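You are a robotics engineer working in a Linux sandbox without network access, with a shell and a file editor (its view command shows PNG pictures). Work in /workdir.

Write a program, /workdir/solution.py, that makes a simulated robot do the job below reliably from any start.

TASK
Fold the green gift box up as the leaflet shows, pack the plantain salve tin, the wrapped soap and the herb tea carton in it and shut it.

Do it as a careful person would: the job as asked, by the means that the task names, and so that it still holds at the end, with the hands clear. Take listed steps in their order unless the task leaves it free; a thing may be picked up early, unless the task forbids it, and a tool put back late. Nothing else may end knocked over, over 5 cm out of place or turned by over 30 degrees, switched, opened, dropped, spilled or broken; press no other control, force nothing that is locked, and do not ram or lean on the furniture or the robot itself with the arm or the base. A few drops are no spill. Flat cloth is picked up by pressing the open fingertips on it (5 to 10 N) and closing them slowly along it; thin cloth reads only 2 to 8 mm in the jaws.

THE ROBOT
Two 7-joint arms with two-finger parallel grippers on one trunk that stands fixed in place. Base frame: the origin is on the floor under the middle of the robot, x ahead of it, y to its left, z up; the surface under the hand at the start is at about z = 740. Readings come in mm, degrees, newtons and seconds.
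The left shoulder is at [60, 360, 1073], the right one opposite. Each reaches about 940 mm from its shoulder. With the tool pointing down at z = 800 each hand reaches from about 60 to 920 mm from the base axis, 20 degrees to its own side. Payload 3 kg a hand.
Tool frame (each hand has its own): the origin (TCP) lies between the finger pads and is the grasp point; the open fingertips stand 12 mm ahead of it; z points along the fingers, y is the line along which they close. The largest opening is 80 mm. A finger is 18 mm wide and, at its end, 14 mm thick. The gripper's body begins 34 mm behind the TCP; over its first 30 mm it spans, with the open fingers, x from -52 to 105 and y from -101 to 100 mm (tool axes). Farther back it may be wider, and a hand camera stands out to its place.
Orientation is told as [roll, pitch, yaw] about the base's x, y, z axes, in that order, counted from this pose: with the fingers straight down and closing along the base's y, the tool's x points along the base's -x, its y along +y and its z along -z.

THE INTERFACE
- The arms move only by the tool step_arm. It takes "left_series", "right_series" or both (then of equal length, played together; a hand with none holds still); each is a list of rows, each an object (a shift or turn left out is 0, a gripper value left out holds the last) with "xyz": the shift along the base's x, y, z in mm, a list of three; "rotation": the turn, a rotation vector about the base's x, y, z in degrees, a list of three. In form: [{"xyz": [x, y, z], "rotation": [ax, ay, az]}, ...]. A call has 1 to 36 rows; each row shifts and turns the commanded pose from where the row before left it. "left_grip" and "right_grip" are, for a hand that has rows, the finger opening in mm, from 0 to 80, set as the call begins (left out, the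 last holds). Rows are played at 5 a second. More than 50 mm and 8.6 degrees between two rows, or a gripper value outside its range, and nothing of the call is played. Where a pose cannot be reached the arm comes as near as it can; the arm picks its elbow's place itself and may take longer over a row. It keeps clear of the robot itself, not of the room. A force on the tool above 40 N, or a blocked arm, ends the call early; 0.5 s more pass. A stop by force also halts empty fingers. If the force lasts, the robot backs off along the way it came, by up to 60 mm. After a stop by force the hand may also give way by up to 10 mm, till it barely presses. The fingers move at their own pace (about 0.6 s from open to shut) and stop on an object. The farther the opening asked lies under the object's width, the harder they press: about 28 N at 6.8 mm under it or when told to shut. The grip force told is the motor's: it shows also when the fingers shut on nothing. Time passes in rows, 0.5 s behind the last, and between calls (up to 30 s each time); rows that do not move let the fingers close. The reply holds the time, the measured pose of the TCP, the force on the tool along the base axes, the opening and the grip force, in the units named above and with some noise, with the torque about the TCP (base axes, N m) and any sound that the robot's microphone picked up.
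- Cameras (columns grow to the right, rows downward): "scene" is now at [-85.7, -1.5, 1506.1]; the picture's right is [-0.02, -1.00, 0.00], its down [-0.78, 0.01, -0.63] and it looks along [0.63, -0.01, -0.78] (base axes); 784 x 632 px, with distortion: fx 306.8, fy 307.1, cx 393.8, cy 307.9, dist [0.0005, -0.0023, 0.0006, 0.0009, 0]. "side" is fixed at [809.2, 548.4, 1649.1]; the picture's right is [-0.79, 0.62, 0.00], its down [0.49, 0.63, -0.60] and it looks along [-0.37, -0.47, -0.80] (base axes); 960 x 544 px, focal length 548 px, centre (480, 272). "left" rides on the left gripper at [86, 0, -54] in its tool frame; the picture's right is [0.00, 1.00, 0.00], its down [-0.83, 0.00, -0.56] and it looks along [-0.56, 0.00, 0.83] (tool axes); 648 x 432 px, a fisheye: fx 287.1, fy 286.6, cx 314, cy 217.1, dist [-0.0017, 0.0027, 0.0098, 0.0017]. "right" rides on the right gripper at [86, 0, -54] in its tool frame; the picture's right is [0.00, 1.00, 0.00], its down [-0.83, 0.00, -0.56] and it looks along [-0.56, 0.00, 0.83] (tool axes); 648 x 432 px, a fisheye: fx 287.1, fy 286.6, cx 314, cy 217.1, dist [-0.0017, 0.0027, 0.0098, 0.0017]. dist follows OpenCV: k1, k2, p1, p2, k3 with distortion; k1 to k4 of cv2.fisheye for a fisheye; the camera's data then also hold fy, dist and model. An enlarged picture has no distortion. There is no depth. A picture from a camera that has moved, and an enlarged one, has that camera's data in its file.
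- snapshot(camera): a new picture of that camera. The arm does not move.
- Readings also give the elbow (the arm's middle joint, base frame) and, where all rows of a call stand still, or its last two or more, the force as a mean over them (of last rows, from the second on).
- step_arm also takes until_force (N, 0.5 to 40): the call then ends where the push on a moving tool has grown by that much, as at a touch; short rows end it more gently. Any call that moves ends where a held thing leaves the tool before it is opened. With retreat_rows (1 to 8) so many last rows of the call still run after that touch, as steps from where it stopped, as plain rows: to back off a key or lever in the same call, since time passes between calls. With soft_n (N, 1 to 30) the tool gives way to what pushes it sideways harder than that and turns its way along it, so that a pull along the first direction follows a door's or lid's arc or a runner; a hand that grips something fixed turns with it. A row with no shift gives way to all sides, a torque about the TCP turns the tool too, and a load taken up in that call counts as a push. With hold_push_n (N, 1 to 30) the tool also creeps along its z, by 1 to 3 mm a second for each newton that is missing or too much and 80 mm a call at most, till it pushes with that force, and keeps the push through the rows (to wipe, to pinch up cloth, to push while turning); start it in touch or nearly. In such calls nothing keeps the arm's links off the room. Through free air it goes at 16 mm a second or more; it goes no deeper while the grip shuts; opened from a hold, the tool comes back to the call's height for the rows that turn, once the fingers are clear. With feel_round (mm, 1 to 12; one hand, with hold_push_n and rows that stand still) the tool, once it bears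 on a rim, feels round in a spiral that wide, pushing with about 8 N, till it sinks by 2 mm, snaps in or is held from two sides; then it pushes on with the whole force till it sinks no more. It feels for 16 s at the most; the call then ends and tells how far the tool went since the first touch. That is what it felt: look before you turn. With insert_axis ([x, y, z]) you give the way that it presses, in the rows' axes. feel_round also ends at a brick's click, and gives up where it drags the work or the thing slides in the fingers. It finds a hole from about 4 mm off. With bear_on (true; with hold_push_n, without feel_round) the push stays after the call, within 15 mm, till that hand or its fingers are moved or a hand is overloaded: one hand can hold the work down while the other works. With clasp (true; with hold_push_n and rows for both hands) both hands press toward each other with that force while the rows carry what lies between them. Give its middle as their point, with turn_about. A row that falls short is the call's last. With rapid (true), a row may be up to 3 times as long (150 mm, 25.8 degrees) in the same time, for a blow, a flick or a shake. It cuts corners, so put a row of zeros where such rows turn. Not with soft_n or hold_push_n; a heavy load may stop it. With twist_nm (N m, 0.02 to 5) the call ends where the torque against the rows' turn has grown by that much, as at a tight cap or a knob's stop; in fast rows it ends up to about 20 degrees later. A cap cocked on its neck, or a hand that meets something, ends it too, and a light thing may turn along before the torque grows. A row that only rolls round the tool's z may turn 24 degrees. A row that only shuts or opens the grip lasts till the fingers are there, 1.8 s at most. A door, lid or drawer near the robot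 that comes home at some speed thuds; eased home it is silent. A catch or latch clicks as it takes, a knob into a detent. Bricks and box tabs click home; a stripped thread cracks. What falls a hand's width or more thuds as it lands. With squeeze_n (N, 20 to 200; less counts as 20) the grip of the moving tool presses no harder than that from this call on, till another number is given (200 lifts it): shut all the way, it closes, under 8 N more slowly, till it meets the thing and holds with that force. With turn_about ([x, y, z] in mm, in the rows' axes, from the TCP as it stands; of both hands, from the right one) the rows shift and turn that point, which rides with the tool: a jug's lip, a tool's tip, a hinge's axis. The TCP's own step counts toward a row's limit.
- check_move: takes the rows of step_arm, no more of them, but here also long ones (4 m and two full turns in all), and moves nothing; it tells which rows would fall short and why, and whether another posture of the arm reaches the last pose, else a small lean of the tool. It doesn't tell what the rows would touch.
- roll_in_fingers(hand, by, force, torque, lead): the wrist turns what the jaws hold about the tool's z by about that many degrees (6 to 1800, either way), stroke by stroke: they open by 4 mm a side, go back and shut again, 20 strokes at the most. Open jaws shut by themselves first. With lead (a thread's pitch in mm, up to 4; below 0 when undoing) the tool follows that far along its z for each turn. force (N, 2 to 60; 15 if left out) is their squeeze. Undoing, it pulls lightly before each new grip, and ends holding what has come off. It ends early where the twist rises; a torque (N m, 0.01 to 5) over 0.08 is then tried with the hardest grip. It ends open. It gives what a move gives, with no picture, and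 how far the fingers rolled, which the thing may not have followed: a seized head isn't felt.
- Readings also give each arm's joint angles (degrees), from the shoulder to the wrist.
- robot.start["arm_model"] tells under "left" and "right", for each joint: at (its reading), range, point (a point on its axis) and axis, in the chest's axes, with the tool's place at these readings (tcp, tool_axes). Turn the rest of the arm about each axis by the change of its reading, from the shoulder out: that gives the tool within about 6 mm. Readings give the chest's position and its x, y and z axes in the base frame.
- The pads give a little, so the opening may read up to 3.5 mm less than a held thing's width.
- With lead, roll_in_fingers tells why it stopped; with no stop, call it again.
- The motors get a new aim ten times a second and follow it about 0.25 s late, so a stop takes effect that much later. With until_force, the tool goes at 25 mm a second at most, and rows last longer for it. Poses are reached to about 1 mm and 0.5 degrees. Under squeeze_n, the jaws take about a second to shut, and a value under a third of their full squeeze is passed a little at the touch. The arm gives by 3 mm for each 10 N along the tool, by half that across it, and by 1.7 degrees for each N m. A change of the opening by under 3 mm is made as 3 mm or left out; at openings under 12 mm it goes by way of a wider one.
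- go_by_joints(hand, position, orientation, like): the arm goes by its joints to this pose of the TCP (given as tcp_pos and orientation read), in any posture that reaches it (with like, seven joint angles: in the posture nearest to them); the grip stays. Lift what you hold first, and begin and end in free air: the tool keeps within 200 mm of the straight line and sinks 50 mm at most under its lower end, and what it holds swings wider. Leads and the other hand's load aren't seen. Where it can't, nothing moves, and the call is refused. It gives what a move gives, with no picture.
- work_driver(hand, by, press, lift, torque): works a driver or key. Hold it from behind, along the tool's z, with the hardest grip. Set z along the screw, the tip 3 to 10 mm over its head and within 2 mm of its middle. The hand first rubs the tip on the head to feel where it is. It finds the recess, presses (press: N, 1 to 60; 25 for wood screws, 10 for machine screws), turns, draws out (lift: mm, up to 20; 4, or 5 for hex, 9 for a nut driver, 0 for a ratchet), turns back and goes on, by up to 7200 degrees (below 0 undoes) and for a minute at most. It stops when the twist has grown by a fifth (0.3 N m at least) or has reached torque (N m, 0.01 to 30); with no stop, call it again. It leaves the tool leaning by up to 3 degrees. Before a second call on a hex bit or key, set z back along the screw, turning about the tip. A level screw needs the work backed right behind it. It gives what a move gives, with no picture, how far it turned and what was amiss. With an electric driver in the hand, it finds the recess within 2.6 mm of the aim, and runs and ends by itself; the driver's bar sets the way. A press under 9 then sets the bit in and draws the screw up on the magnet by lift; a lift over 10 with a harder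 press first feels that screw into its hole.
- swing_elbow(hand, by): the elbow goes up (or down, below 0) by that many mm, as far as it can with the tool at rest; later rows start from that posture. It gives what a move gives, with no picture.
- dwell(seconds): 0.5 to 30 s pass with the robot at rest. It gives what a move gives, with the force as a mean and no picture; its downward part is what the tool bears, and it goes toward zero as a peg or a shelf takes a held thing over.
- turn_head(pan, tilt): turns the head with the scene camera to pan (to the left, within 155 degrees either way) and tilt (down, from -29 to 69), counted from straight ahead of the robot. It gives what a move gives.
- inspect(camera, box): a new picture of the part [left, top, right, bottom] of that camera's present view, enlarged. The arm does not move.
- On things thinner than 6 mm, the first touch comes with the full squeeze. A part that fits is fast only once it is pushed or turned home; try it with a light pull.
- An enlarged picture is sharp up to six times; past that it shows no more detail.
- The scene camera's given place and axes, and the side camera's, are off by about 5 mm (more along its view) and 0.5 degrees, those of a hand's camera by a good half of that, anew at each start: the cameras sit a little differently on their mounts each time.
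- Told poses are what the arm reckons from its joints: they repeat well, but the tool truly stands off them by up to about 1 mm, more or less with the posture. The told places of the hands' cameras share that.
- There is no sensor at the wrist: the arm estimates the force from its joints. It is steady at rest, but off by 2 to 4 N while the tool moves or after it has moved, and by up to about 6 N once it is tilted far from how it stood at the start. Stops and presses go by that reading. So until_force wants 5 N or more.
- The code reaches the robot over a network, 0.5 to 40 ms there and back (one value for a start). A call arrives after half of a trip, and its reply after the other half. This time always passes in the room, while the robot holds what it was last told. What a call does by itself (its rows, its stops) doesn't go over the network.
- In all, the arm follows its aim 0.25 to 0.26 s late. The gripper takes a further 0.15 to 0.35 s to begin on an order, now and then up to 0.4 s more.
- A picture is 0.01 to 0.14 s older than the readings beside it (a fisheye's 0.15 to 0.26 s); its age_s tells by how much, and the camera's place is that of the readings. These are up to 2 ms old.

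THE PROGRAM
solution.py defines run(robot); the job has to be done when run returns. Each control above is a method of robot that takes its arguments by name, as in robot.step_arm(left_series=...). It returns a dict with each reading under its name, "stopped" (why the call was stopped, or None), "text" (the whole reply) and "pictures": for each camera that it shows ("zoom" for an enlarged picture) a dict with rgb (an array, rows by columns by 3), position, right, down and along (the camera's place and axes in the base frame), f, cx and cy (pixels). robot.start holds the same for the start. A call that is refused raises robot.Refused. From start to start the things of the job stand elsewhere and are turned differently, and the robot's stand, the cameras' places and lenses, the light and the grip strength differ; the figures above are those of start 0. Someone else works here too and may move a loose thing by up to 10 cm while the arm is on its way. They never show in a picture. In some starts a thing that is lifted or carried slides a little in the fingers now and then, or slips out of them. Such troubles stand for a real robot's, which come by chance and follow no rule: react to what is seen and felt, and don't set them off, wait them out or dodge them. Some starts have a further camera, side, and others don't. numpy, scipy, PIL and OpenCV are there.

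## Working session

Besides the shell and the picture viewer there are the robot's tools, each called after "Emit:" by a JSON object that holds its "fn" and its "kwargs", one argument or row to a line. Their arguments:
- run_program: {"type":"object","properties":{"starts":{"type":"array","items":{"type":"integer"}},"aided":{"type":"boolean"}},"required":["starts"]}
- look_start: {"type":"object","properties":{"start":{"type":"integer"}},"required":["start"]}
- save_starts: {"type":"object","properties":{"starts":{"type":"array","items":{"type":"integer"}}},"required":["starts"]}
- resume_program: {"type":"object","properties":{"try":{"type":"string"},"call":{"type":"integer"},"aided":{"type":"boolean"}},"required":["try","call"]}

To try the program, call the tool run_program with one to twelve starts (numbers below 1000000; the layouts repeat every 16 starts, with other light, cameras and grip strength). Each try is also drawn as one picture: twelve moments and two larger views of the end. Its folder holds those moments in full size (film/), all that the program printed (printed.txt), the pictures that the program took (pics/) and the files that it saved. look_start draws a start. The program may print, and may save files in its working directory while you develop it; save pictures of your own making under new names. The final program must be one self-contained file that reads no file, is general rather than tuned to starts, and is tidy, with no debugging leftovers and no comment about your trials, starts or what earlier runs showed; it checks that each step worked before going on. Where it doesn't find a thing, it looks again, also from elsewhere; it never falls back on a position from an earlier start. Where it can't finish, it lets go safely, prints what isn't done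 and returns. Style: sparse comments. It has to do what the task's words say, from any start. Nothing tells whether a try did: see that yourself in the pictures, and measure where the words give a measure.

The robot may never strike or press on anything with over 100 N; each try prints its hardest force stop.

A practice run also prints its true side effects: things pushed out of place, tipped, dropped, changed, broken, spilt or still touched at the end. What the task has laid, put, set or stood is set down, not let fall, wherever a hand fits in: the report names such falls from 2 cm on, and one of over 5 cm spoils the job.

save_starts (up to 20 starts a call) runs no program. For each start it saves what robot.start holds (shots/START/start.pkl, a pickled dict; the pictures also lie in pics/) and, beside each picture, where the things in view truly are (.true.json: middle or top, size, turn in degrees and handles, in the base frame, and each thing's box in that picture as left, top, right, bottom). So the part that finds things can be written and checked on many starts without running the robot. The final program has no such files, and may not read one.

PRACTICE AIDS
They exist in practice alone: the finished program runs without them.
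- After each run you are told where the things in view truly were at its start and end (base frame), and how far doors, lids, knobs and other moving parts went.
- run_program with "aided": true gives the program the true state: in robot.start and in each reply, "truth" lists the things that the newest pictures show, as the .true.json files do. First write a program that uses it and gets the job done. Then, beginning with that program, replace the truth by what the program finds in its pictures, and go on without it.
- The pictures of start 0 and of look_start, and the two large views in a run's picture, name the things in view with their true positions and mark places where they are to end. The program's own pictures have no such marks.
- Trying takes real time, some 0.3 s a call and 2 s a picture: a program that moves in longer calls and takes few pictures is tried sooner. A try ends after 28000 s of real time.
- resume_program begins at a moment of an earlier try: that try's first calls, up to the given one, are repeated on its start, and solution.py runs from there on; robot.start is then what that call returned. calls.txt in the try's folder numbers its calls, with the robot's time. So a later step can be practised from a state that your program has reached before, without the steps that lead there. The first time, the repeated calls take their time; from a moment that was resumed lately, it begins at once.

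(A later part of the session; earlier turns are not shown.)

```bash
cd /workdir && ls && cat src/a_model.py src/b_arms.py
```

```text
__pycache__
c.sh
chk.py
dev.sh
dry.py
exp.py
geo.py
keep
kin.py
lib.py
mk.sh
mont.py
ortho.py
pics
runs
shots
solution.py
src
start0
summ.py
t1.py
t2.py
v
z.sh
# notes
Box frame: X long side (right +), Y toward lid, origin base centre, truth yaw -90 = lid away from robot. card ~3 thick, hinge z~741.4
hinges: front/back Y=+-52.4 (57 high); ears X=+-90 (46 long); outer X=+-93.2; top 150.2; inner 157.1 (56 long + tabs)
lid hinge Y=109.5; wings X=+-82; tuck hinge Y=211 (50 long). inside 142x78 at Y+4
tin d53x18, soap 70x44x18 (purple), carton 76x42x19 (yellow). leaflet 420 wide behind the blank
leaflet order: front+back walls, ears, outer walls, roll inner walls (tabs click), wings+tuck, lid
gripper = Franka hand; camera cube at tool x +75..105; black box at x -30..-52, z -45..-88
dev: lib.py + exp.py -> ./mk.sh lib.py exp.py -> solution.py ; mont.py out cols w files
"""Folds a roll-end gift box from its flat blank, packs three things in it and shuts it.

Box axes: X along the front wall, Y toward the lid, Z up, origin on the table under the middle of the floor.
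Lengths are in mm, angles in degrees.
"""
import cv2
import numpy as np
from scipy.optimize import least_squares
from scipy.spatial.transform import Rotation

TABLE_Z = 740.0
CARD = 3.0
AXES = {'x': (1, 0, 0), 'y': (0, 1, 0), 'z': (0, 0, 1)}
HAND = {-1: 'left', 1: 'right'}


def vec(*v):
    return np.array(v, float).ravel()


def unit(v):
    return v / np.linalg.norm(v, axis=-1, keepdims=True)


def sin(a):
    return np.sin(np.radians(a))


def cos(a):
    return np.cos(np.radians(a))


def wrap(a, period=360):
    return (a + period / 2) % period - period / 2


def rot(axis, a):
    x, y, z = AXES[axis] if isinstance(axis, str) else axis
    k = np.array([[0, -z, y], [z, 0, -x], [-y, x, 0]], float)
    return np.eye(3) + sin(a) * k + (1 - cos(a)) * k @ k


def mirrored(half):
    return half + [(-x, y) for x, y in half[::-1]]


def make_panels():
    """name: (parent, point on the crease, axis of the fold, outline in the flat blank)"""
    notch = [(10.5 * cos(a), -108.6 + 10.5 * sin(a)) for a in (75, 45, 20, 0)]
    corner = [(55.5 + 22 * cos(a), 239 + 22 * sin(a)) for a in (0, 22.5, 45, 67.5, 90)]
    ear = [(90, 55.5), (133.5, 55.5), (138, 59.6), (138, 90.9), (113.2, 105.5), (90, 107)]
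    inner = [(157.1, 49.4), (211, 46.4), (211, 37), (214, 35), (214, 19), (211, 17)]
    wing = [(82, 112), (92, 114), (102, 119), (112, 128), (122, 141), (130, 154.5), (130, 187), (82, 204)]
    panels = {
        'floor': (None, (0, 0), (0, 0), mirrored([(90, -52.4), (93.2, -52.4), (93.2, 52.4), (90, 52.4)])),
        'front': ('floor', (0, -52.4), (-1, 0), mirrored(notch + [(90, -108.6), (90, -52.4)])),
        'back': ('floor', (0, 52.4), (1, 0), mirrored([(90, 52.4), (90, 109.5), (82, 109.5)])),
        'lid': ('back', (0, 109.5), (1, 0), mirrored([(82, 109.5), (82, 211)])),
        'tuck': ('lid', (0, 211), (1, 0), mirrored([(77.5, 211)] + corner)),
    }
    for s in HAND:
        def side(points, t=1):
            return [(s * x, t * y) for x, y in points]
        panels['front ear', s] = ('front', (90 * s, 0), (0, -s), side(ear, -1))
        panels['back ear', s] = ('back', (90 * s, 0), (0, -s), side(ear))
        panels['wing', s] = ('lid', (82 * s, 0), (0, -s), side(wing))
        panels['outer', s] = ('floor', (93.2 * s, 0), (0, -s),
                              side([(93.2, -53.5), (150.2, -53.5), (150.2, 53.5), (93.2, 53.5)]))
        panels['top', s] = (('outer', s), (150.2 * s, 0), (0, -s),
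                            side([(150.2, -49.7), (157.1, -49.4), (157.1, 49.4), (150.2, 49.7)]))
        panels['inner', s] = (('top', s), (157.1 * s, 0), (0, -s), side(inner) + side(inner[::-1], -1))
    return panels


PANELS = make_panels()


class Box:
    """Where the box stands and how far each crease is folded."""

    def __init__(self, x, y, yaw, folds=None):
        self.x, self.y, self.yaw = x, y, yaw
        self.folds = dict(folds or dict.fromkeys(PANELS, 0.0))

    def but(self, folds):
        return Box(self.x, self.y, self.yaw, {**self.folds, **folds})

    @property
    def axes(self):
        return rot('z', self.yaw)

    def world(self, p):
        return np.asarray(p, float) @ self.axes.T + (self.x, self.y, TABLE_Z)

    def local(self, p):
        return (np.asarray(p, float) - (self.x, self.y, TABLE_Z)) @ self.axes

    def frames(self):
        """For each panel, the turn and shift from the flat blank to box axes."""
        out = {None: (np.eye(3), np.zeros(3))}
        for name, (parent, point, axis, _) in PANELS.items():
            turn, shift = out[parent]
            fold, hinge = rot((*axis, 0), self.folds[name]), vec(*point, CARD / 2)
            out[name] = turn @ fold, shift + turn @ (hinge - fold @ hinge)
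        return out

    def on(self, name, x, y, z=0.0):
        """A point of the flat blank, carried along by its panel, in box axes; z = 0 is the outer face."""
        turn, shift = self.frames()[name]
        return turn @ vec(x, y, z) + shift


TIP = 12.0
DOWN = np.diag([-1.0, 1.0, -1.0])


class Trouble(Exception):
    """A step did not work out."""


def stance(spin=0, right=0, front=0):
    """A hand's axes in box axes. Unspun it closes along X with its camera in front; it leans right and to the front."""
    return rot('x', front) @ rot('y', right) @ rot('z', 90 + spin) @ DOWN


def from_side(s, lean):
    """Reaching in from side s, closing along Y, camera on top."""
    return stance(-90 * s, lean * s)


def camera_out(s, lean=0):
    """Upright on side s, closing along Y, camera away from the box."""
    return stance(90 * s, lean * s)


class Arms:
    """Moves the fingertips through poses, each a point and a matrix of tool axes in the base frame."""

    def __init__(self, robot):
        self.robot, self.reply = robot, robot.start
        self.aim = {s: self.pose(s) for s in HAND}

    def pose(self, s):
        axes = Rotation.from_euler('xyz', self.reply[HAND[s] + '_orientation'], degrees=True).as_matrix() @ DOWN
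        return vec(self.reply[HAND[s] + '_tcp_pos']) + TIP * axes[:, 2], axes

    def force(self, s):
        return vec(self.reply[HAND[s] + '_ft_force'])

    def opening(self, s):
        return self.reply[HAND[s] + '_grip_width']

    def wait(self, seconds):
        self.reply = self.robot.dwell(seconds=seconds)

    @staticmethod
    def split(s, axes):
        """Lean (a rotation vector) and spin, the spin within the range of that hand's wrist."""
        lean = Rotation.align_vectors([axes[:, 2]], [(0, 0, -1)])[0]
        flat = lean.as_matrix().T @ axes @ DOWN
        return vec(*lean.as_rotvec(degrees=True), wrap(np.degrees(np.arctan2(flat[1, 0], flat[0, 0])) - 50 * s) + 50 * s)

    def between(self, s, a, b, n):
        u, v = self.split(s, a[1]), self.split(s, b[1])
        for t in np.arange(1, n + 1) / n:
            w = u + t * (v - u)
            yield a[0] + t * (b[0] - a[0]), Rotation.from_rotvec(w[:3], degrees=True).as_matrix() @ rot('z', w[3]) @ DOWN

    def move(self, ways, step=40, grip=None, **options):
        """ways: for each hand a list of poses, passed in step with the other's. Returns why it stopped, if it did."""
        tracks = {s: [self.aim[s]] for s in ways}
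        for i in range(max(map(len, ways.values()))):
            legs = {s: (tracks[s][-1], way[min(i, len(way) - 1)]) for s, way in ways.items()}
            n = max(max(np.linalg.norm(b[0] - a[0]) / step, np.linalg.norm(self.split(s, b[1]) - self.split(s, a[1])) / 6.5)
                    for s, (a, b) in legs.items())
            for s, (a, b) in legs.items():
                tracks[s] += self.between(s, a, b, max(1, int(np.ceil(n - 1e-6))))
        self.heard = ''
        for i in range(0, len(next(iter(tracks.values()))) - 1, 36):
            call = {HAND[s] + '_grip': float(width) for s, width in (grip or {}).items()}
            for s, track in tracks.items():
                part = track[i:i + 37]
                call[HAND[s] + '_series'] = [
                    {'xyz': (q - p - TIP * (b - a)[:, 2]).tolist(),
                     'rotation': Rotation.from_matrix(b @ a.T).as_rotvec(degrees=True).tolist()}
                    for (p, a), (q, b) in zip(part, part[1:])]
            self.reply = self.robot.step_arm(**call, **options)
            self.heard += self.reply['text']
            short = [s for s in ways if HAND[s] + ' hand out of reach' in self.reply['text']]
            for s, track in tracks.items():
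                self.aim[s] = self.pose(s) if self.reply['stopped'] or s in short else track[i:i + 37][-1]
            if self.reply['stopped'] or short:
                return self.reply['stopped'] or 'out of reach'
        return None

    def go(self, ways, step=40, grip=None, **options):
        stopped = self.move(ways, step, grip, **options)
        if stopped:
            raise Trouble(f'a move was cut short: {stopped}')

    def swing(self, s, pose, like):
        """Goes by the joints, into the posture nearest to like (given for the right arm)."""
        point, axes = pose
        self.reply = self.robot.go_by_joints(
            hand=HAND[s], position=(point - TIP * axes[:, 2]).tolist(), like=(vec(like) * (s, 1, s, 1, s, 1, s)).tolist(),
            orientation=Rotation.from_matrix(axes @ DOWN).as_euler('xyz', degrees=True).tolist())
        self.aim[s] = self.pose(s) if self.reply['stopped'] else pose

    def set_grip(self, s, width, rows=5, **options):
        self.go({s: [self.aim[s]] * rows}, grip={s: width}, **options)

    def shifted(self, s, *shift):
        return self.aim[s][0] + vec(*shift), self.aim[s][1]

    def bear(self, s, force):
        """Leaves the hand pressing along its fingers until it is moved again."""
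        self.go({s: [self.aim[s]] * 7}, hold_push_n=force, bear_on=True)

    def lift_off(self, s, height):
        self.go({s: [self.shifted(s, 0, 0, dz) for dz in (5, 10, 15, height, height)]})
        point, axes = self.aim[s]
        self.aim[s] = point + axes[:, 2] * ((self.pose(s)[0] - point) @ axes[:, 2]), axes
```

```bash
cd /workdir && cat src/d_job.py src/y_dev.py exp.py dev.sh
```

```text
GOODS = {'soap': (70, 44, 18), 'carton': (76, 42, 19), 'tin': (53, 53, 18)}
UPRIGHT = (0, -15, 0, 142, 0, 52, 0)
LEANING_IN = (25, 20, 35, 140, -115, 65, -15)


def touching(point, normal, axes, opening=0.0):
    """Where the fingertips have to be so that they touch a face at this point when they push along the normal."""
    corners = np.array([(x, y * (opening / 2 + 14.5), z) for x, z in ((-9, -3), (-6, 0), (6, 0), (9, -3))
                        for y in (-1, 1)]) @ axes.T
    return point - normal * (corners @ normal).max()


def sweep(a, b, step=5):
    return np.linspace(a, b, int(abs(b - a) / step) + 2)


class Folding:
    """The strokes that fold the box."""

    def at(self, point, axes):
        return self.box.world(point), self.box.axes @ axes

    def here(self, s):
        return self.box.local(self.arms.aim[s][0])

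    def offset(self, s, *shift):
        return self.arms.shifted(s, self.box.axes @ vec(*shift))

    def press(self, s, x, y, axes, opening, force=22):
        rest = touching(vec(x, y, CARD), vec(0, 0, -1), axes, opening)
        self.arms.go({s: [self.at(rest + (0, 0, 80), axes), self.at(rest + (0, 0, 10), axes)]}, grip={s: opening})
        self.arms.go({s: [self.at(rest - (0, 0, 1), axes)]}, 4)
        self.arms.bear(s, force)
        self.note('press', s)

    def rest(self, *sides):
        """Takes the hands out of the head camera's way."""
        homes = {s: (vec(480, -400 * s, 980), DOWN) for s in sides or HAND}
        self.arms.go({s: [(vec(*self.arms.aim[s][0][:2], max(self.arms.aim[s][0][2], 880)), self.arms.aim[s][1]), home]
                      for s, home in homes.items()})
        for s, home in homes.items():
            self.arms.swing(s, home, UPRIGHT)

    def fold_front(self):
        axes = stance(180, 0, 52)
        ready = self.at((28, -130, 170), axes)
        self.arms.swing(1, ready, LEANING_IN)
        self.note('ready', 1)
        self.arms.go({-1: [self.at((-180, 40, 160), stance(-180, 0, -25))], 1: [self.at((28, -150, 20), axes)]}, grip={-1: 80, 1: 0})
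        self.press(-1, 15, 3, stance(-180, 0, -25), 80, 28)

        def under(a):
            return self.at(self.box.but({'front': a}).on('front', 28, -99.4) + axes @ (-7.5, 0, 1.5), axes)
        self.arms.go({1: [self.at((28, -150, -20), axes), under(-25)]}, 25)
        self.arms.go({1: [under(a) for a in sweep(-25, 142)]}, 6)
        self.arms.wait(8)
        self.note('front held', 1, (0, -50, 20))
        self.arms.go({1: [under(a) for a in sweep(142, 70, 10)]}, 10)
        self.arms.go({1: [self.offset(1, 0, -30, 10)]})
        self.arms.lift_off(-1, 100)
        self.arms.go({-1: [self.offset(-1, -200, 0, 60)]})
        self.rest(-1)
        self.arms.go({1: [ready]})
        self.arms.swing(1, (vec(480, -400, 980), DOWN), UPRIGHT)
        self.note('front', 1, (0, -50, 20))

    def grip_front(self, s, x=50, lean=0):
        """Comes in low and from the front, clear of the lid."""
        axes = camera_out(s, lean)
        spot = self.box.on('front', s * x, -52.4 - 32, CARD / 2)
        over = vec(spot[0], spot[1] - 29, 66)
        self.arms.go({s: [self.at(over + (0, -45, 50), axes), self.at(over + (0, -30, 4), axes), self.at(over, axes),
                          self.at(over - (0, 0, 25), axes)]}, 30, grip={s: 80})
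        self.arms.go({s: [self.at(spot + (0, -10, 0), axes), self.at(spot, axes)]})
        self.arms.set_grip(s, 0, 6)
        self.note('grip front', s)

    def hold_front(self, s, x, lean=0):
        self.grip_front(s, x, lean)
        self.press_front(s, lean)

    def press_front(self, s, lean=0):
        held = self.here(s)
        self.arms.go({s: [self.at((held[0], -52.4, held[2] - 5), camera_out(s, lean))]}, 3)

    def free_front(self, s):
        self.arms.set_grip(s, 80)
        up = 66 - self.here(s)[2]
        self.arms.go({s: [self.offset(s, 0, -29, 8), self.offset(s, 0, -29, up), self.offset(s, 0, -65, up + 4),
                          self.offset(s, 30 * s, -70, up + 50), self.offset(s, 200 * s, -50, up + 80)]})

    def fold_back(self):
        axes = rot('z', 14) @ from_side(1, 84)

        def behind(a):
            state = self.box.but({'back': a, 'lid': 6})
            return self.at(touching(state.on('lid', 90, 162), state.frames()['lid'][0][:, 2], axes), axes)

        def on_wall(a):
            state, upright = self.box.but({'back': a}), stance(-180, 0, -10)
            return self.at(touching(state.on('back', -30, 94), state.frames()['back'][0][:, 2], upright), upright)
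        self.arms.go({1: [self.at((200, 150, 90), axes)]}, grip={1: 0})
        if self.arms.opening(-1) > 10:
            self.grip_front(-1, 30)
        held, hinge = self.here(-1), vec(0, -52.4, 0)

        def tipped(a, z):
            return self.at(hinge + rot('x', a) @ (held - hinge) + (0, 4, z), rot('x', a) @ camera_out(-1))
        self.arms.go({-1: [tipped(18, 3), tipped(36, 5), tipped(36, 120)]}, 20)
        self.arms.go({1: [self.at((160, 150, 62), axes), self.at((91, 145, 62), axes)]}, 25)
        self.arms.go({-1: [tipped(36, 30), tipped(18, 10), tipped(0, 1)]}, 20)
        self.arms.set_grip(-1, 50)
        self.arms.go({-1: [self.offset(-1, 0, 0, 70)]})
        self.press(-1, -30, -3, stance(), 80)
        self.see()
        self.arms.go({1: [behind(a) for a in sweep(42, 82)]}, 12)
        self.arms.wait(4)
        self.arms.go({1: [behind(a) for a in sweep(82, 33, 10)]}, 25)
        self.arms.lift_off(-1, 90)
        self.hold_flap(-1)
        self.arms.go({1: [behind(a) for a in sweep(33, 142)]}, 12)
        self.arms.wait(3)
        self.arms.lift_off(-1, 110)
        self.arms.go({-1: [self.at((-40, 50, 130), stance(-180, 0, -10)), on_wall(118)]}, grip={-1: 50})
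        self.see()
        self.arms.go({-1: [on_wall(a) for a in sweep(118, 140)]}, 6)
        self.arms.go({1: [behind(128), self.at((170, -10, 110), axes)]}, 20)
        self.arms.go({-1: [on_wall(a) for a in sweep(140, 158)]}, 4)
        self.arms.wait(8)
        self.note('back held', -1, (30, -20, 30), 110); self.see()
        self.arms.go({1: [self.at((170, -10, 110), axes), behind(128), behind(134)]}, 20)
        self.arms.go({-1: [on_wall(a) for a in sweep(158, 115)] + [self.at((-60, 70, 130), stance(-180, 0, -10))]}, 15)
        self.stand_by(-1, camera_out(-1))
        self.arms.go({1: [behind(a) for a in sweep(134, 72, 10)]}, 20)
        self.arms.go({1: [self.offset(1, 80, 0, 0)]})

    def hold_flap(self, s):
        self.press(s, 188 * s, 0, camera_out(s, 8), 68, 28)

    def hold_floor(self, s):
        self.press(s, 34 * s, -4, stance(), 50, 20)

    def stand_by(self, s, axes):
        self.arms.go({s: [self.at((250 * s, -40, 150), axes)]})

    def fold_ears(self, s):
        axes, low = from_side(s, 47), 11

        def round_crease(t, a, aside, r=38):
            lean = np.interp(a, (30, 65), (62, 47)) if t > 0 else 47
            return self.at((s * (94.5 + r * cos(a) + 1.5 * sin(a)), t * (55.5 - r * sin(a) + aside), low + lean - 47), from_side(s, lean))
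        a0, a1 = self.box.folds['back ear', s] - 16, self.box.folds['front ear', s] - 16
        self.arms.go({s: [self.at((200 * s, 60, 70), from_side(s, 62))]}, grip={s: 40})
        self.arms.go({s: [round_crease(1, a0, -20, 64), round_crease(1, a0, -20, 42)]}, 20)
        self.arms.go({s: [round_crease(1, a, -20, np.interp(a, (-40, 0), (42, 38))) for a in sweep(a0, 78, 10)]}, 7)
        self.note('back ear', s, (80 * s, 0, 50), 100)
        self.arms.go({s: [self.at((160 * s, 0, low + 3), axes)]}, 20)
        self.arms.go({s: [self.at((160 * s, -60, low + 3), axes), round_crease(-1, a1, 14.5, 64), round_crease(-1, a1, 14.5)]}, 20, grip={s: 0})
        self.arms.go({s: [round_crease(-1, a, 14.5) for a in sweep(a1, 76, 10)]}, 7)
        self.arms.go({s: [self.at((155 * s, -30, low + 3), axes)]}, 20)
        self.arms.go({s: [self.at((150 * s, 0, low + 3), axes)] * 3}, grip={s: 52})
        self.arms.go({s: [self.at((95 * s, 0, low + 3), axes), self.at((76 * s, 0, low), axes)]}, 6)
        self.arms.wait(8)
        self.note('ears in', s, (80 * s, 0, 30), 80)
        self.arms.go({s: [self.at((160 * s, 0, low + 3), axes), self.at((190 * s, 0, 90), axes)]}, 25)

    def raise_side(self, s):
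        axes, inner = rot('z', -12 * s) @ from_side(s, 72), ('inner', s)

        def under(a):
            state = self.box.but({('outer', s): a, ('top', s): 6, inner: 4})
            return touching(state.on(inner, 190 * s, -36), state.frames()[inner][0][:, 2], axes)
        height = under(25)[2]
        self.arms.go({s: [self.at((260 * s, -36, 110), axes), self.at((250 * s, -36, height), axes)]}, grip={s: 0})
        self.grip_front(-s, 45)
        held, hinge = self.here(-s), vec(0, -52.4, 0)

        def tipped(a, z):
            return self.at(hinge + rot('x', a) @ vec(held[0], 0, held[2]) + (0, -1, z), rot('x', a) @ camera_out(-s))
        self.arms.go({-s: [tipped(12, 2), tipped(12, height + 45)]}, 20)
        self.arms.go({s: [self.at((194 * s, -36, height), axes)]}, 20)
        self.arms.go({-s: [tipped(12, height + 10)]}, 15)
        self.arms.go({-s: [tipped(12, -2)], s: [self.at(under(25), axes)]}, 10)
        self.note('down', s, (90 * s, 0, 50), 100)
        self.arms.go({s: [self.at(under(a), axes) for a in sweep(25, 91)]}, 10)
        self.arms.go({-s: [tipped(0, -1)]})
        self.arms.wait(6)
        self.note('up', s, (90 * s, 0, 50), 100)
        self.arms.go({s: [self.at(under(a), axes) for a in sweep(91, 32, 10)]}, 20)
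        self.arms.go({s: [self.offset(s, 70 * s, 0, 0)]})
        self.arms.set_grip(-s, 36)
        self.arms.go({-s: [self.offset(-s, 0, 0, 70), self.offset(-s, -170 * s, 0, 110)]})

    def roll_side(self, s):
        gap, line, inner = 50, -9, ('inner', s)

        def pushing(up, over):
            top = min(90, over * 0.75)
            state = self.box.but({('outer', s): up, ('top', s): top, inner: over - top})
            x, _, z = state.on(inner, 190 * s, 0) if over else state.on(inner, 211 * s, 0) - (0, 0, np.interp(up, (45, 88), (11, 14)))
            return self.at((x + s * (gap / 2 + np.interp(over, (70, 100), (14.5, 0))), line, z), stance())
        rest = self.box.folds['outer', s]
        first = pushing(rest - 10, 0)
        self.arms.go({s: [(first[0] + (0, 0, 70), first[1]), first]}, grip={s: gap})
        self.hold_front(-s, 60, 12)
        self.note('holding', -s, (70 * s, 0, 50), 100)
        self.arms.go({s: [pushing(a, 0) for a in sweep(rest - 10, 88)]}, 8)
        self.note(f'up', s, (70 * s, 0, 50), 100)
        self.arms.go({s: [pushing(91, a) for a in sweep(6, 125, 6)]}, 6)
        self.note('over', s, (70 * s, 0, 50), 90)
        for width, z in ((38, 34), (32, 24), (26, 17), (21, 17)):
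            self.arms.move({s: [self.at(((96.5 - width / 2) * s, line, z), stance())]}, 4)
            self.arms.move({s: [self.arms.aim[s]] * 3}, grip={s: width})
            self.note(f'width {width}', s, (70 * s, 0, 30), 80)
        self.arms.set_grip(-s, 30)
        self.arms.move({s: [self.at((89.5 * s, line, 17), stance())]}, 4)
        self.arms.move({s: [self.arms.aim[s]] * 7}, grip={s: 0})
        self.rod('pinched', s, 'scene')
        for width, force in ((0, 16), (0, 26), (14, 24), (30, 10)):
            self.arms.move({s: [self.arms.aim[s]] * 7}, grip={s: width}, hold_push_n=force, bear_on=True)
            self.rod('pressed', s, 'scene')
        self.arms.lift_off(s, 25)
        self.arms.go({t: [self.offset(t, 0, 0, 100), self.offset(t, 170 * t, 0, 130)] for t in HAND})
        self.rod('free', s, 'scene')

    def pushing(self, folds, name, axes, contacts):
        """contacts: corners of a fingertip, each with the spot that it meets as it rolls over the panel."""
        state = self.box.but(folds)
        normal = state.frames()[name][0][:, 2]
        corner, spot = max(contacts, key=lambda contact: contact[0] @ normal)
        return self.at(state.on(name, *spot) - corner, axes)

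    def fold_wing(self, s, most=152):
        axes, wing = from_side(s, 80), ('wing', s)
        contacts = [(vec(-s, -39.5, 0), (124 * s, 163.5)), (vec(-s, -25, 0), (109.5 * s, 163.5))]

        def folded(a):
            return self.pushing({wing: a, 'lid': self.box.folds['lid'] + np.interp(a, (70, 150), (1, -8))}, wing, axes, contacts)
        first = folded(min(self.box.folds[wing], 90) - 25)
        self.arms.go({s: [(first[0] + self.box.axes @ (70 * s, 0, 0), first[1]), first]}, grip={s: 50})
        self.arms.go({s: [folded(a) for a in sweep(min(self.box.folds[wing], 90) - 25, 90, 8)]}, 8)
        self.note('wing 90', s, (60 * s, 30, 110), 100)
        self.arms.go({s: [folded(a) for a in sweep(90, most, 8)]}, 8)
        self.arms.wait(8)
        self.note('wing held', s, (60 * s, 30, 110), 100)
        self.arms.go({s: [folded(a) for a in sweep(most, 70, 15)]}, 15)
        self.arms.go({s: [self.offset(s, 80 * s, 0, 0)]})
        self.note('wing', s, (60 * s, 30, 110), 100)

    def start_tuck(self):
        axes = from_side(1, 80)

        def folded(a):
            return self.pushing({'tuck': a, 'lid': np.interp(a, (0, 40), (0, 8))}, 'tuck', axes, [(vec(0, -39.5, -7), (52, 251))])
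        self.arms.set_grip(-1, 30)
        self.arms.go({-1: [self.at((-50, -52.4, 36), camera_out(-1, 27))]})
        self.arms.set_grip(-1, 0)
        self.press_front(-1, 27)
        first = folded(-35)
        self.arms.go({1: [(first[0] + self.box.axes @ (100, 0, 0), first[1]), first]}, grip={1: 50})
        self.arms.go({1: [folded(a) for a in sweep(-35, 90, 8)]}, 8)
        self.arms.wait(7)
        self.note('tuck 90', 1, (0, 30, 140), 120)
        self.arms.go({1: [folded(a) for a in sweep(90, 25, 12)]}, 15)
        self.arms.go({1: [self.offset(1, 120, 0, 10)]})
        self.free_front(-1)

    def on_tuck(self, lid, tuck, v):
        """Both fingertips on the tuck flap, v from its crease when it lies level."""
        contacts = [(vec(0, -6, 0), (0, 217 + v)), (vec(0, 6, 0), (0, 205 + v)), (vec(0, 9, 3), (0, 201 + v))]
        return self.pushing({'lid': lid, 'tuck': tuck}, 'tuck', stance(), contacts)

    def fold_tuck(self):
        lid, tuck = self.box.folds['lid'], self.box.folds['tuck']

        def folded(a):
            return self.on_tuck(lid + np.interp(a, (tuck, tuck + 15, 90, 115), (0, 7, 7, 4)), a, 36)
        first = folded(tuck)
        self.arms.go({1: [self.at((200, -40, 240), stance()), (first[0] + (0, 0, 40), first[1]), (first[0] + (0, 0, 8), first[1])]}, grip={1: 60})
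        self.arms.go({1: [folded(a) for a in sweep(tuck, 90)]}, 6)
        self.note('tuck 90', 1, (0, 30, 140), 120)
        self.arms.go({1: [folded(a) for a in sweep(90, 122)]}, 6)
        self.arms.wait(7)
        self.note('tuck held', 1, (0, 30, 140), 120)
        self.arms.go({1: [self.on_tuck(lid + 3, a, 36) for a in sweep(115, 45, 12)]}, 15)
        self.note('tuck off', 1, (0, 30, 140), 120)

    def crease_lid(self):
        def on_ridge(a, above=0):
            ahead = np.interp(a, (0, 30, 70), (-8, -1, 2))
            return self.at(self.box.but({'lid': a}).on('lid', 0, 211, CARD / 2) + (0, ahead, np.interp(a, (0, 25), (7, 1)) + above), stance())
        start = self.box.folds['lid']
        self.arms.go({1: [on_ridge(start, 35), on_ridge(start, 10)]})
        self.arms.go({1: [on_ridge(a) for a in sweep(start, 45)]}, 9)
        self.note('lid 45', 1, (0, 0, 70), 120)
        self.arms.go({1: [on_ridge(a) for a in sweep(45, 85)]}, 9)
        self.arms.wait(8)
        self.note('lid held', 1, (0, 0, 70), 120)
        self.arms.go({1: [on_ridge(a) for a in sweep(85, 50, 10)] + [on_ridge(50, 30)]}, 15)

    def shut_lid(self):
        axes, behind = stance(), rot('y', -28) @ stance(-180, 0, -28)

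        def folded(lid, tuck):
            return self.on_tuck(lid, tuck, 42)
        stop = touching(vec(0, 55, 45), vec(0, -1, 0), behind)
        lid, tuck = self.box.folds['lid'], self.box.folds['tuck']
        first = folded(lid, tuck)
        self.arms.go({1: [self.at((200, -60, 190), axes), (first[0] + (0, 0, 50), first[1]), (first[0] + (0, 0, 10), first[1])],
                      -1: [self.at((-250, 90, 120), behind), self.at(stop + (-80, 45, 0), behind), self.at(stop + (0, 12, 0), behind)]},
                     grip={1: 60, -1: 0})
        self.arms.go({-1: [self.at(stop, behind)], 1: [first]}, 5)
        self.note('stop', -1)
        for path in (((lid + 3, tuck + 8), (55, 85)), ((56, 95), (56, 105), (57, 114)), ((62, 113), (66, 110), (70, 107))):
            self.arms.go({1: [folded(*p) for p in path]}, 4)
            self.note(f'{path[-1]}', 1, (0, 0, 90), 130)
        self.arms.go({1: [self.offset(1, 0, -20, 2)], -1: [self.offset(-1, 0, 10, 0)]}, 5)
        self.arms.go({1: [self.offset(1, 0, 0, 70), self.at((0, -25, 135), axes)],
                      -1: [self.at(stop + (-80, 45, 0), behind), self.at((-250, 90, 120), behind)]})
        self.note('in', 1, (0, 0, 90), 130)
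        self.arms.go({1: [self.at((0, -20, 95), axes), self.at((0, -25, 70), axes), self.at((0, -26, 62), axes)]}, 8)
        self.note('down', 1, (0, 0, 60), 130)
        self.arms.go({1: [self.at((0, -26, 56), axes)]}, 3)
        self.arms.wait(8)
        self.note('pressed', 1, (0, 0, 60), 130)
        self.arms.go({1: [self.offset(1, 0, 0, 70)]}, 20)


class Packing(Folding):
    def pick(self, s, name):
        x, y, yaw = self.find(name)
        width = GOODS[name][1]
        axes = rot('z', yaw) @ stance()
        spot = vec(x, y, TABLE_Z + 9) + axes[:, 0] * (0 if name == 'tin' else 4)
        self.arms.go({s: [(spot + (0, 0, 90), axes), (spot + (0, 0, 25), axes)]}, grip={s: min(80, width + 28)})
        self.arms.go({s: [(spot, axes)]}, 10)
        self.arms.set_grip(s, 0, 7, squeeze_n=20)
        self.note('picked', s)
        self.arms.go({s: [(spot + (0, 0, 30), axes)]}, 15)

    def pack(self, s, name, x, z):
        self.pick(s, name)
        width, axes = GOODS[name][1], stance()
        self.arms.go({s: [self.at((250 * s, max(-5, self.here(s)[1]), 40), axes), self.at((250 * s, -8, 40), axes), self.at((190 * s, -8, 40), axes),
                          self.at((135 * s, -8, 82), axes), self.at((x, -8, 82), axes), self.at((x, -5, 35), axes)]}, 30)
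        self.arms.go({s: [self.at((x, -5, z), axes)]}, 6)
        self.arms.set_grip(s, width + 7, squeeze_n=200)
        self.note('put', s, (0, 0, 20), 80)
        if x:
            side = np.sign(x)
            self.arms.go({s: [self.at((x, -5, 32), axes)]}, 10)
            self.arms.go({s: [self.at((x - side * (width / 2 + 20), -5, 32), axes)] * 4}, grip={s: 0})
            self.arms.go({s: [self.at((x - side * (width / 2 + 20), -5, 16.5), axes), self.at((side * 17, -5, 16.5), axes)]}, 6)
            self.arms.go({s: [self.at((side * 12, -5, 17), axes)]})
        self.arms.go({s: [self.offset(s, 0, -2, 70), self.at((250 * s, -30, 120), axes)]})
        self.see()
        for n in GOODS: print('  ', n, self.box.local(self.things[FULL[n]]['centre']), self.things[FULL[n]]['yaw'], self.things[FULL[n]]['tilt']) if FULL[n] in self.things else 0

np.set_printoptions(precision=1, suppress=True, linewidth=200)
NAMES = {'front wall': 'front', 'back wall': 'back', 'lid': 'lid', 'tuck flap': 'tuck'}
for _s, _h in HAND.items():
    NAMES.update({f'{_h} front ear': ('front ear', _s), f'{_h} back ear': ('back ear', _s), f'{_h} lid wing': ('wing', _s),
                  f'{_h} outer wall': ('outer', _s), f'{_h} wall top': ('top', _s), f'{_h} inner wall': ('inner', _s)})


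def short(n):
    return n if isinstance(n, str) else {'front ear': 'fe', 'back ear': 'be'}.get(n[0], n[0]) + 'LR'[n[1] > 0]


FULL={'soap':'wrapped soap','tin':'plantain salve tin','carton':'herb tea carton'}
class Dev(Packing):
    def find(self, n):
        return {'soap':(591,286,25-90),'tin':(721,208,-90),'carton':(736,-393,3-90)}[n]

    def __init__(self, robot, box=None):
        self.robot, self.arms, self.box = robot, Arms(robot), box
        self.cams = {}; self.last = {}
        self.cam = 'side'

    def peek(self, P, size, cam):
        if cam not in self.cams or cam in ('left', 'right'):
            self.cams[cam] = self.robot.snapshot(camera=cam)['pictures'][cam]
        p = self.cams[cam]
        d = vec(P) - p['position']; z = d @ p['along']
        u, v = p['cx'] + p['f'] * (d @ p['right']) / z, p['cy'] + p['f'] * (d @ p['down']) / z
        H, W = p['rgb'].shape[:2]; h = size * p['f'] / z * .75; w = h * W / H
        r = self.robot.inspect(camera=cam, box=[int(max(0, u - w)), int(max(0, v - h)), int(min(W, u + w)), int(min(H, v + h))])
        return r.get('truth') or []

    def note(self, what, s=None, at=None, size=130, cam=None):
        t = f"[{self.arms.reply['time_s']:.0f}] {what}:"
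        if s:
            t += f" {HAND[s][0]} p{self.box.local(self.arms.pose(s)[0])} e{(self.arms.pose(s)[0] - self.arms.aim[s][0]) @ self.box.axes} F{self.arms.force(s) @ self.box.axes} g{self.arms.opening(s)}"
            if at is None: t += f" q{vec(self.arms.reply[HAND[s] + '_joint angles']).round().astype(int)}"
        if at is not None:
            self.truth = self.peek(self.box.world(at), size, cam or self.cam)
            self.seen = {NAMES[x['name'][15:]]: x['now'] for x in self.truth if 'now' in x}
            t += ' ' + ' '.join(f'{short(n)}={a:.0f}' for n, a in self.seen.items() if abs(a - self.last.get(n, 0)) > 1.2); self.last.update({n: a for n, a in self.seen.items() if abs(a - self.last.get(n, 0)) > 1.2})
            for x in self.truth:
                if x['name'] == 'green gift box':
                    t += f" box{self.box.local(x['centre'])} yaw{x['yaw'] - self.box.yaw:.1f} tilt{x['tilt']}"
        extra = [l for l in getattr(self.arms, 'heard', '').split('\n') if l and not l.startswith(('left_', 'right_', 'left joints', 'right joints', 'time_s', 'chest', 'head', 'stops so'))]
        self.arms.heard = ''
        print(t, *extra)

    def see(self, *a, **k):
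        things = {}
        for cam in ('scene', 'side'):
            try:
                things.update({x['name']: x for x in self.peek(self.box.world((0, 20, 60)), 240, cam)})
            except self.robot.Refused:
                pass
        mid = {'front': (0, -80.7), 'back': (0, 81), 'lid': (0, 160.3), 'tuck': (0, 236), 'front ear': (112.7, -79.6), 'back ear': (112.7, 79.6),
               'wing': (102.8, 160.3), 'outer': (121.7, 0), 'top': (153.6, 0), 'inner': (185, 0)}
        parts = {NAMES[n[15:]]: x for n, x in things.items() if 'now' in x}
        folds = {**self.box.folds, **{n: x['now'] for n, x in parts.items()}}
        free = [n for n in PANELS if n not in parts and n != 'floor']

        def make(v):
            return Box(*v[:3], {**folds, **dict(zip(free, v[3:]))})

        def res(v):
            b = make(v); r = [(v - v0) * .005]
            for n, x in parts.items():
                m = mid[n] if isinstance(n, str) else (mid[n[0]][0] * n[1], mid[n[0]][1])
                r.append(b.world(b.on(n, *m, 1.5)) - x['centre'])
            if 'green gift box' in things:
                r.append(v[:2] - things['green gift box']['centre'][:2])
            return np.concatenate(r)
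        v0 = vec(self.box.x, self.box.y, self.box.yaw, *[folds[n] for n in free])
        fit = least_squares(res, v0)
        self.box = b = make(fit.x); self.things = things
        print(f'  see Box({b.x:.1f},{b.y:.1f},{b.yaw:.1f})', ' '.join(f"{short(n)}{'~' if n in free else '='}{a:.0f}" for n, a in b.folds.items() if abs(a) > 1.5), 'res %.1f' % abs(fit.fun).max())


    def rod(self, what, s, cam=None):
        self.note(what, s, (80 * s, 0, 30), 60, cam or HAND[s])
        f = {n: self.seen.get((n, s), np.nan) for n in ('outer', 'top', 'inner')}
        print('      ', *f.values(), 'rod', self.box.but({(n, s): a for n, a in f.items()}).on(('inner', s), 212.8 * s, 0, 1.5)[::2].round(2), 'ff', self.arms.reply[HAND[s] + '_finger_force'])


def tray(*a):
    return Box(*a).but({n: 90 for n in PANELS if n not in ('floor', 'lid', 'tuck') and n[0] != 'wing'})


def run(robot):
    j = Dev(robot, START); j.cam = 'scene'
    try:
        main(j, j.arms)
    except Trouble as e:
        import traceback
        print(e, [f'{f.name}:{f.lineno}' for f in traceback.extract_tb(e.__traceback__)][2:])
        for s in HAND: j.note('fail', s)

START=tray(586,0,-90).but({('wing',1):89})
def main(j,A):
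    j.start_tuck(); j.rest(); j.see()
    s=-1
    j.stand_by(-s,camera_out(-s)); j.stand_by(s,from_side(s,80))
    j.hold_front(-s,10)
    j.fold_wing(s)
    j.free_front(-s)
    j.rest(); j.see()
    j.fold_tuck(); j.see()
    j.crease_lid(); j.rest(1); j.see()
    j.shut_lid()
    j.rest(); A.wait(10); j.see()
#!/bin/bash
cd /workdir; cat src/[a-x]_*.py src/y_dev.py ${1:-exp.py} > solution.py; python3 -m py_compile solution.py
```

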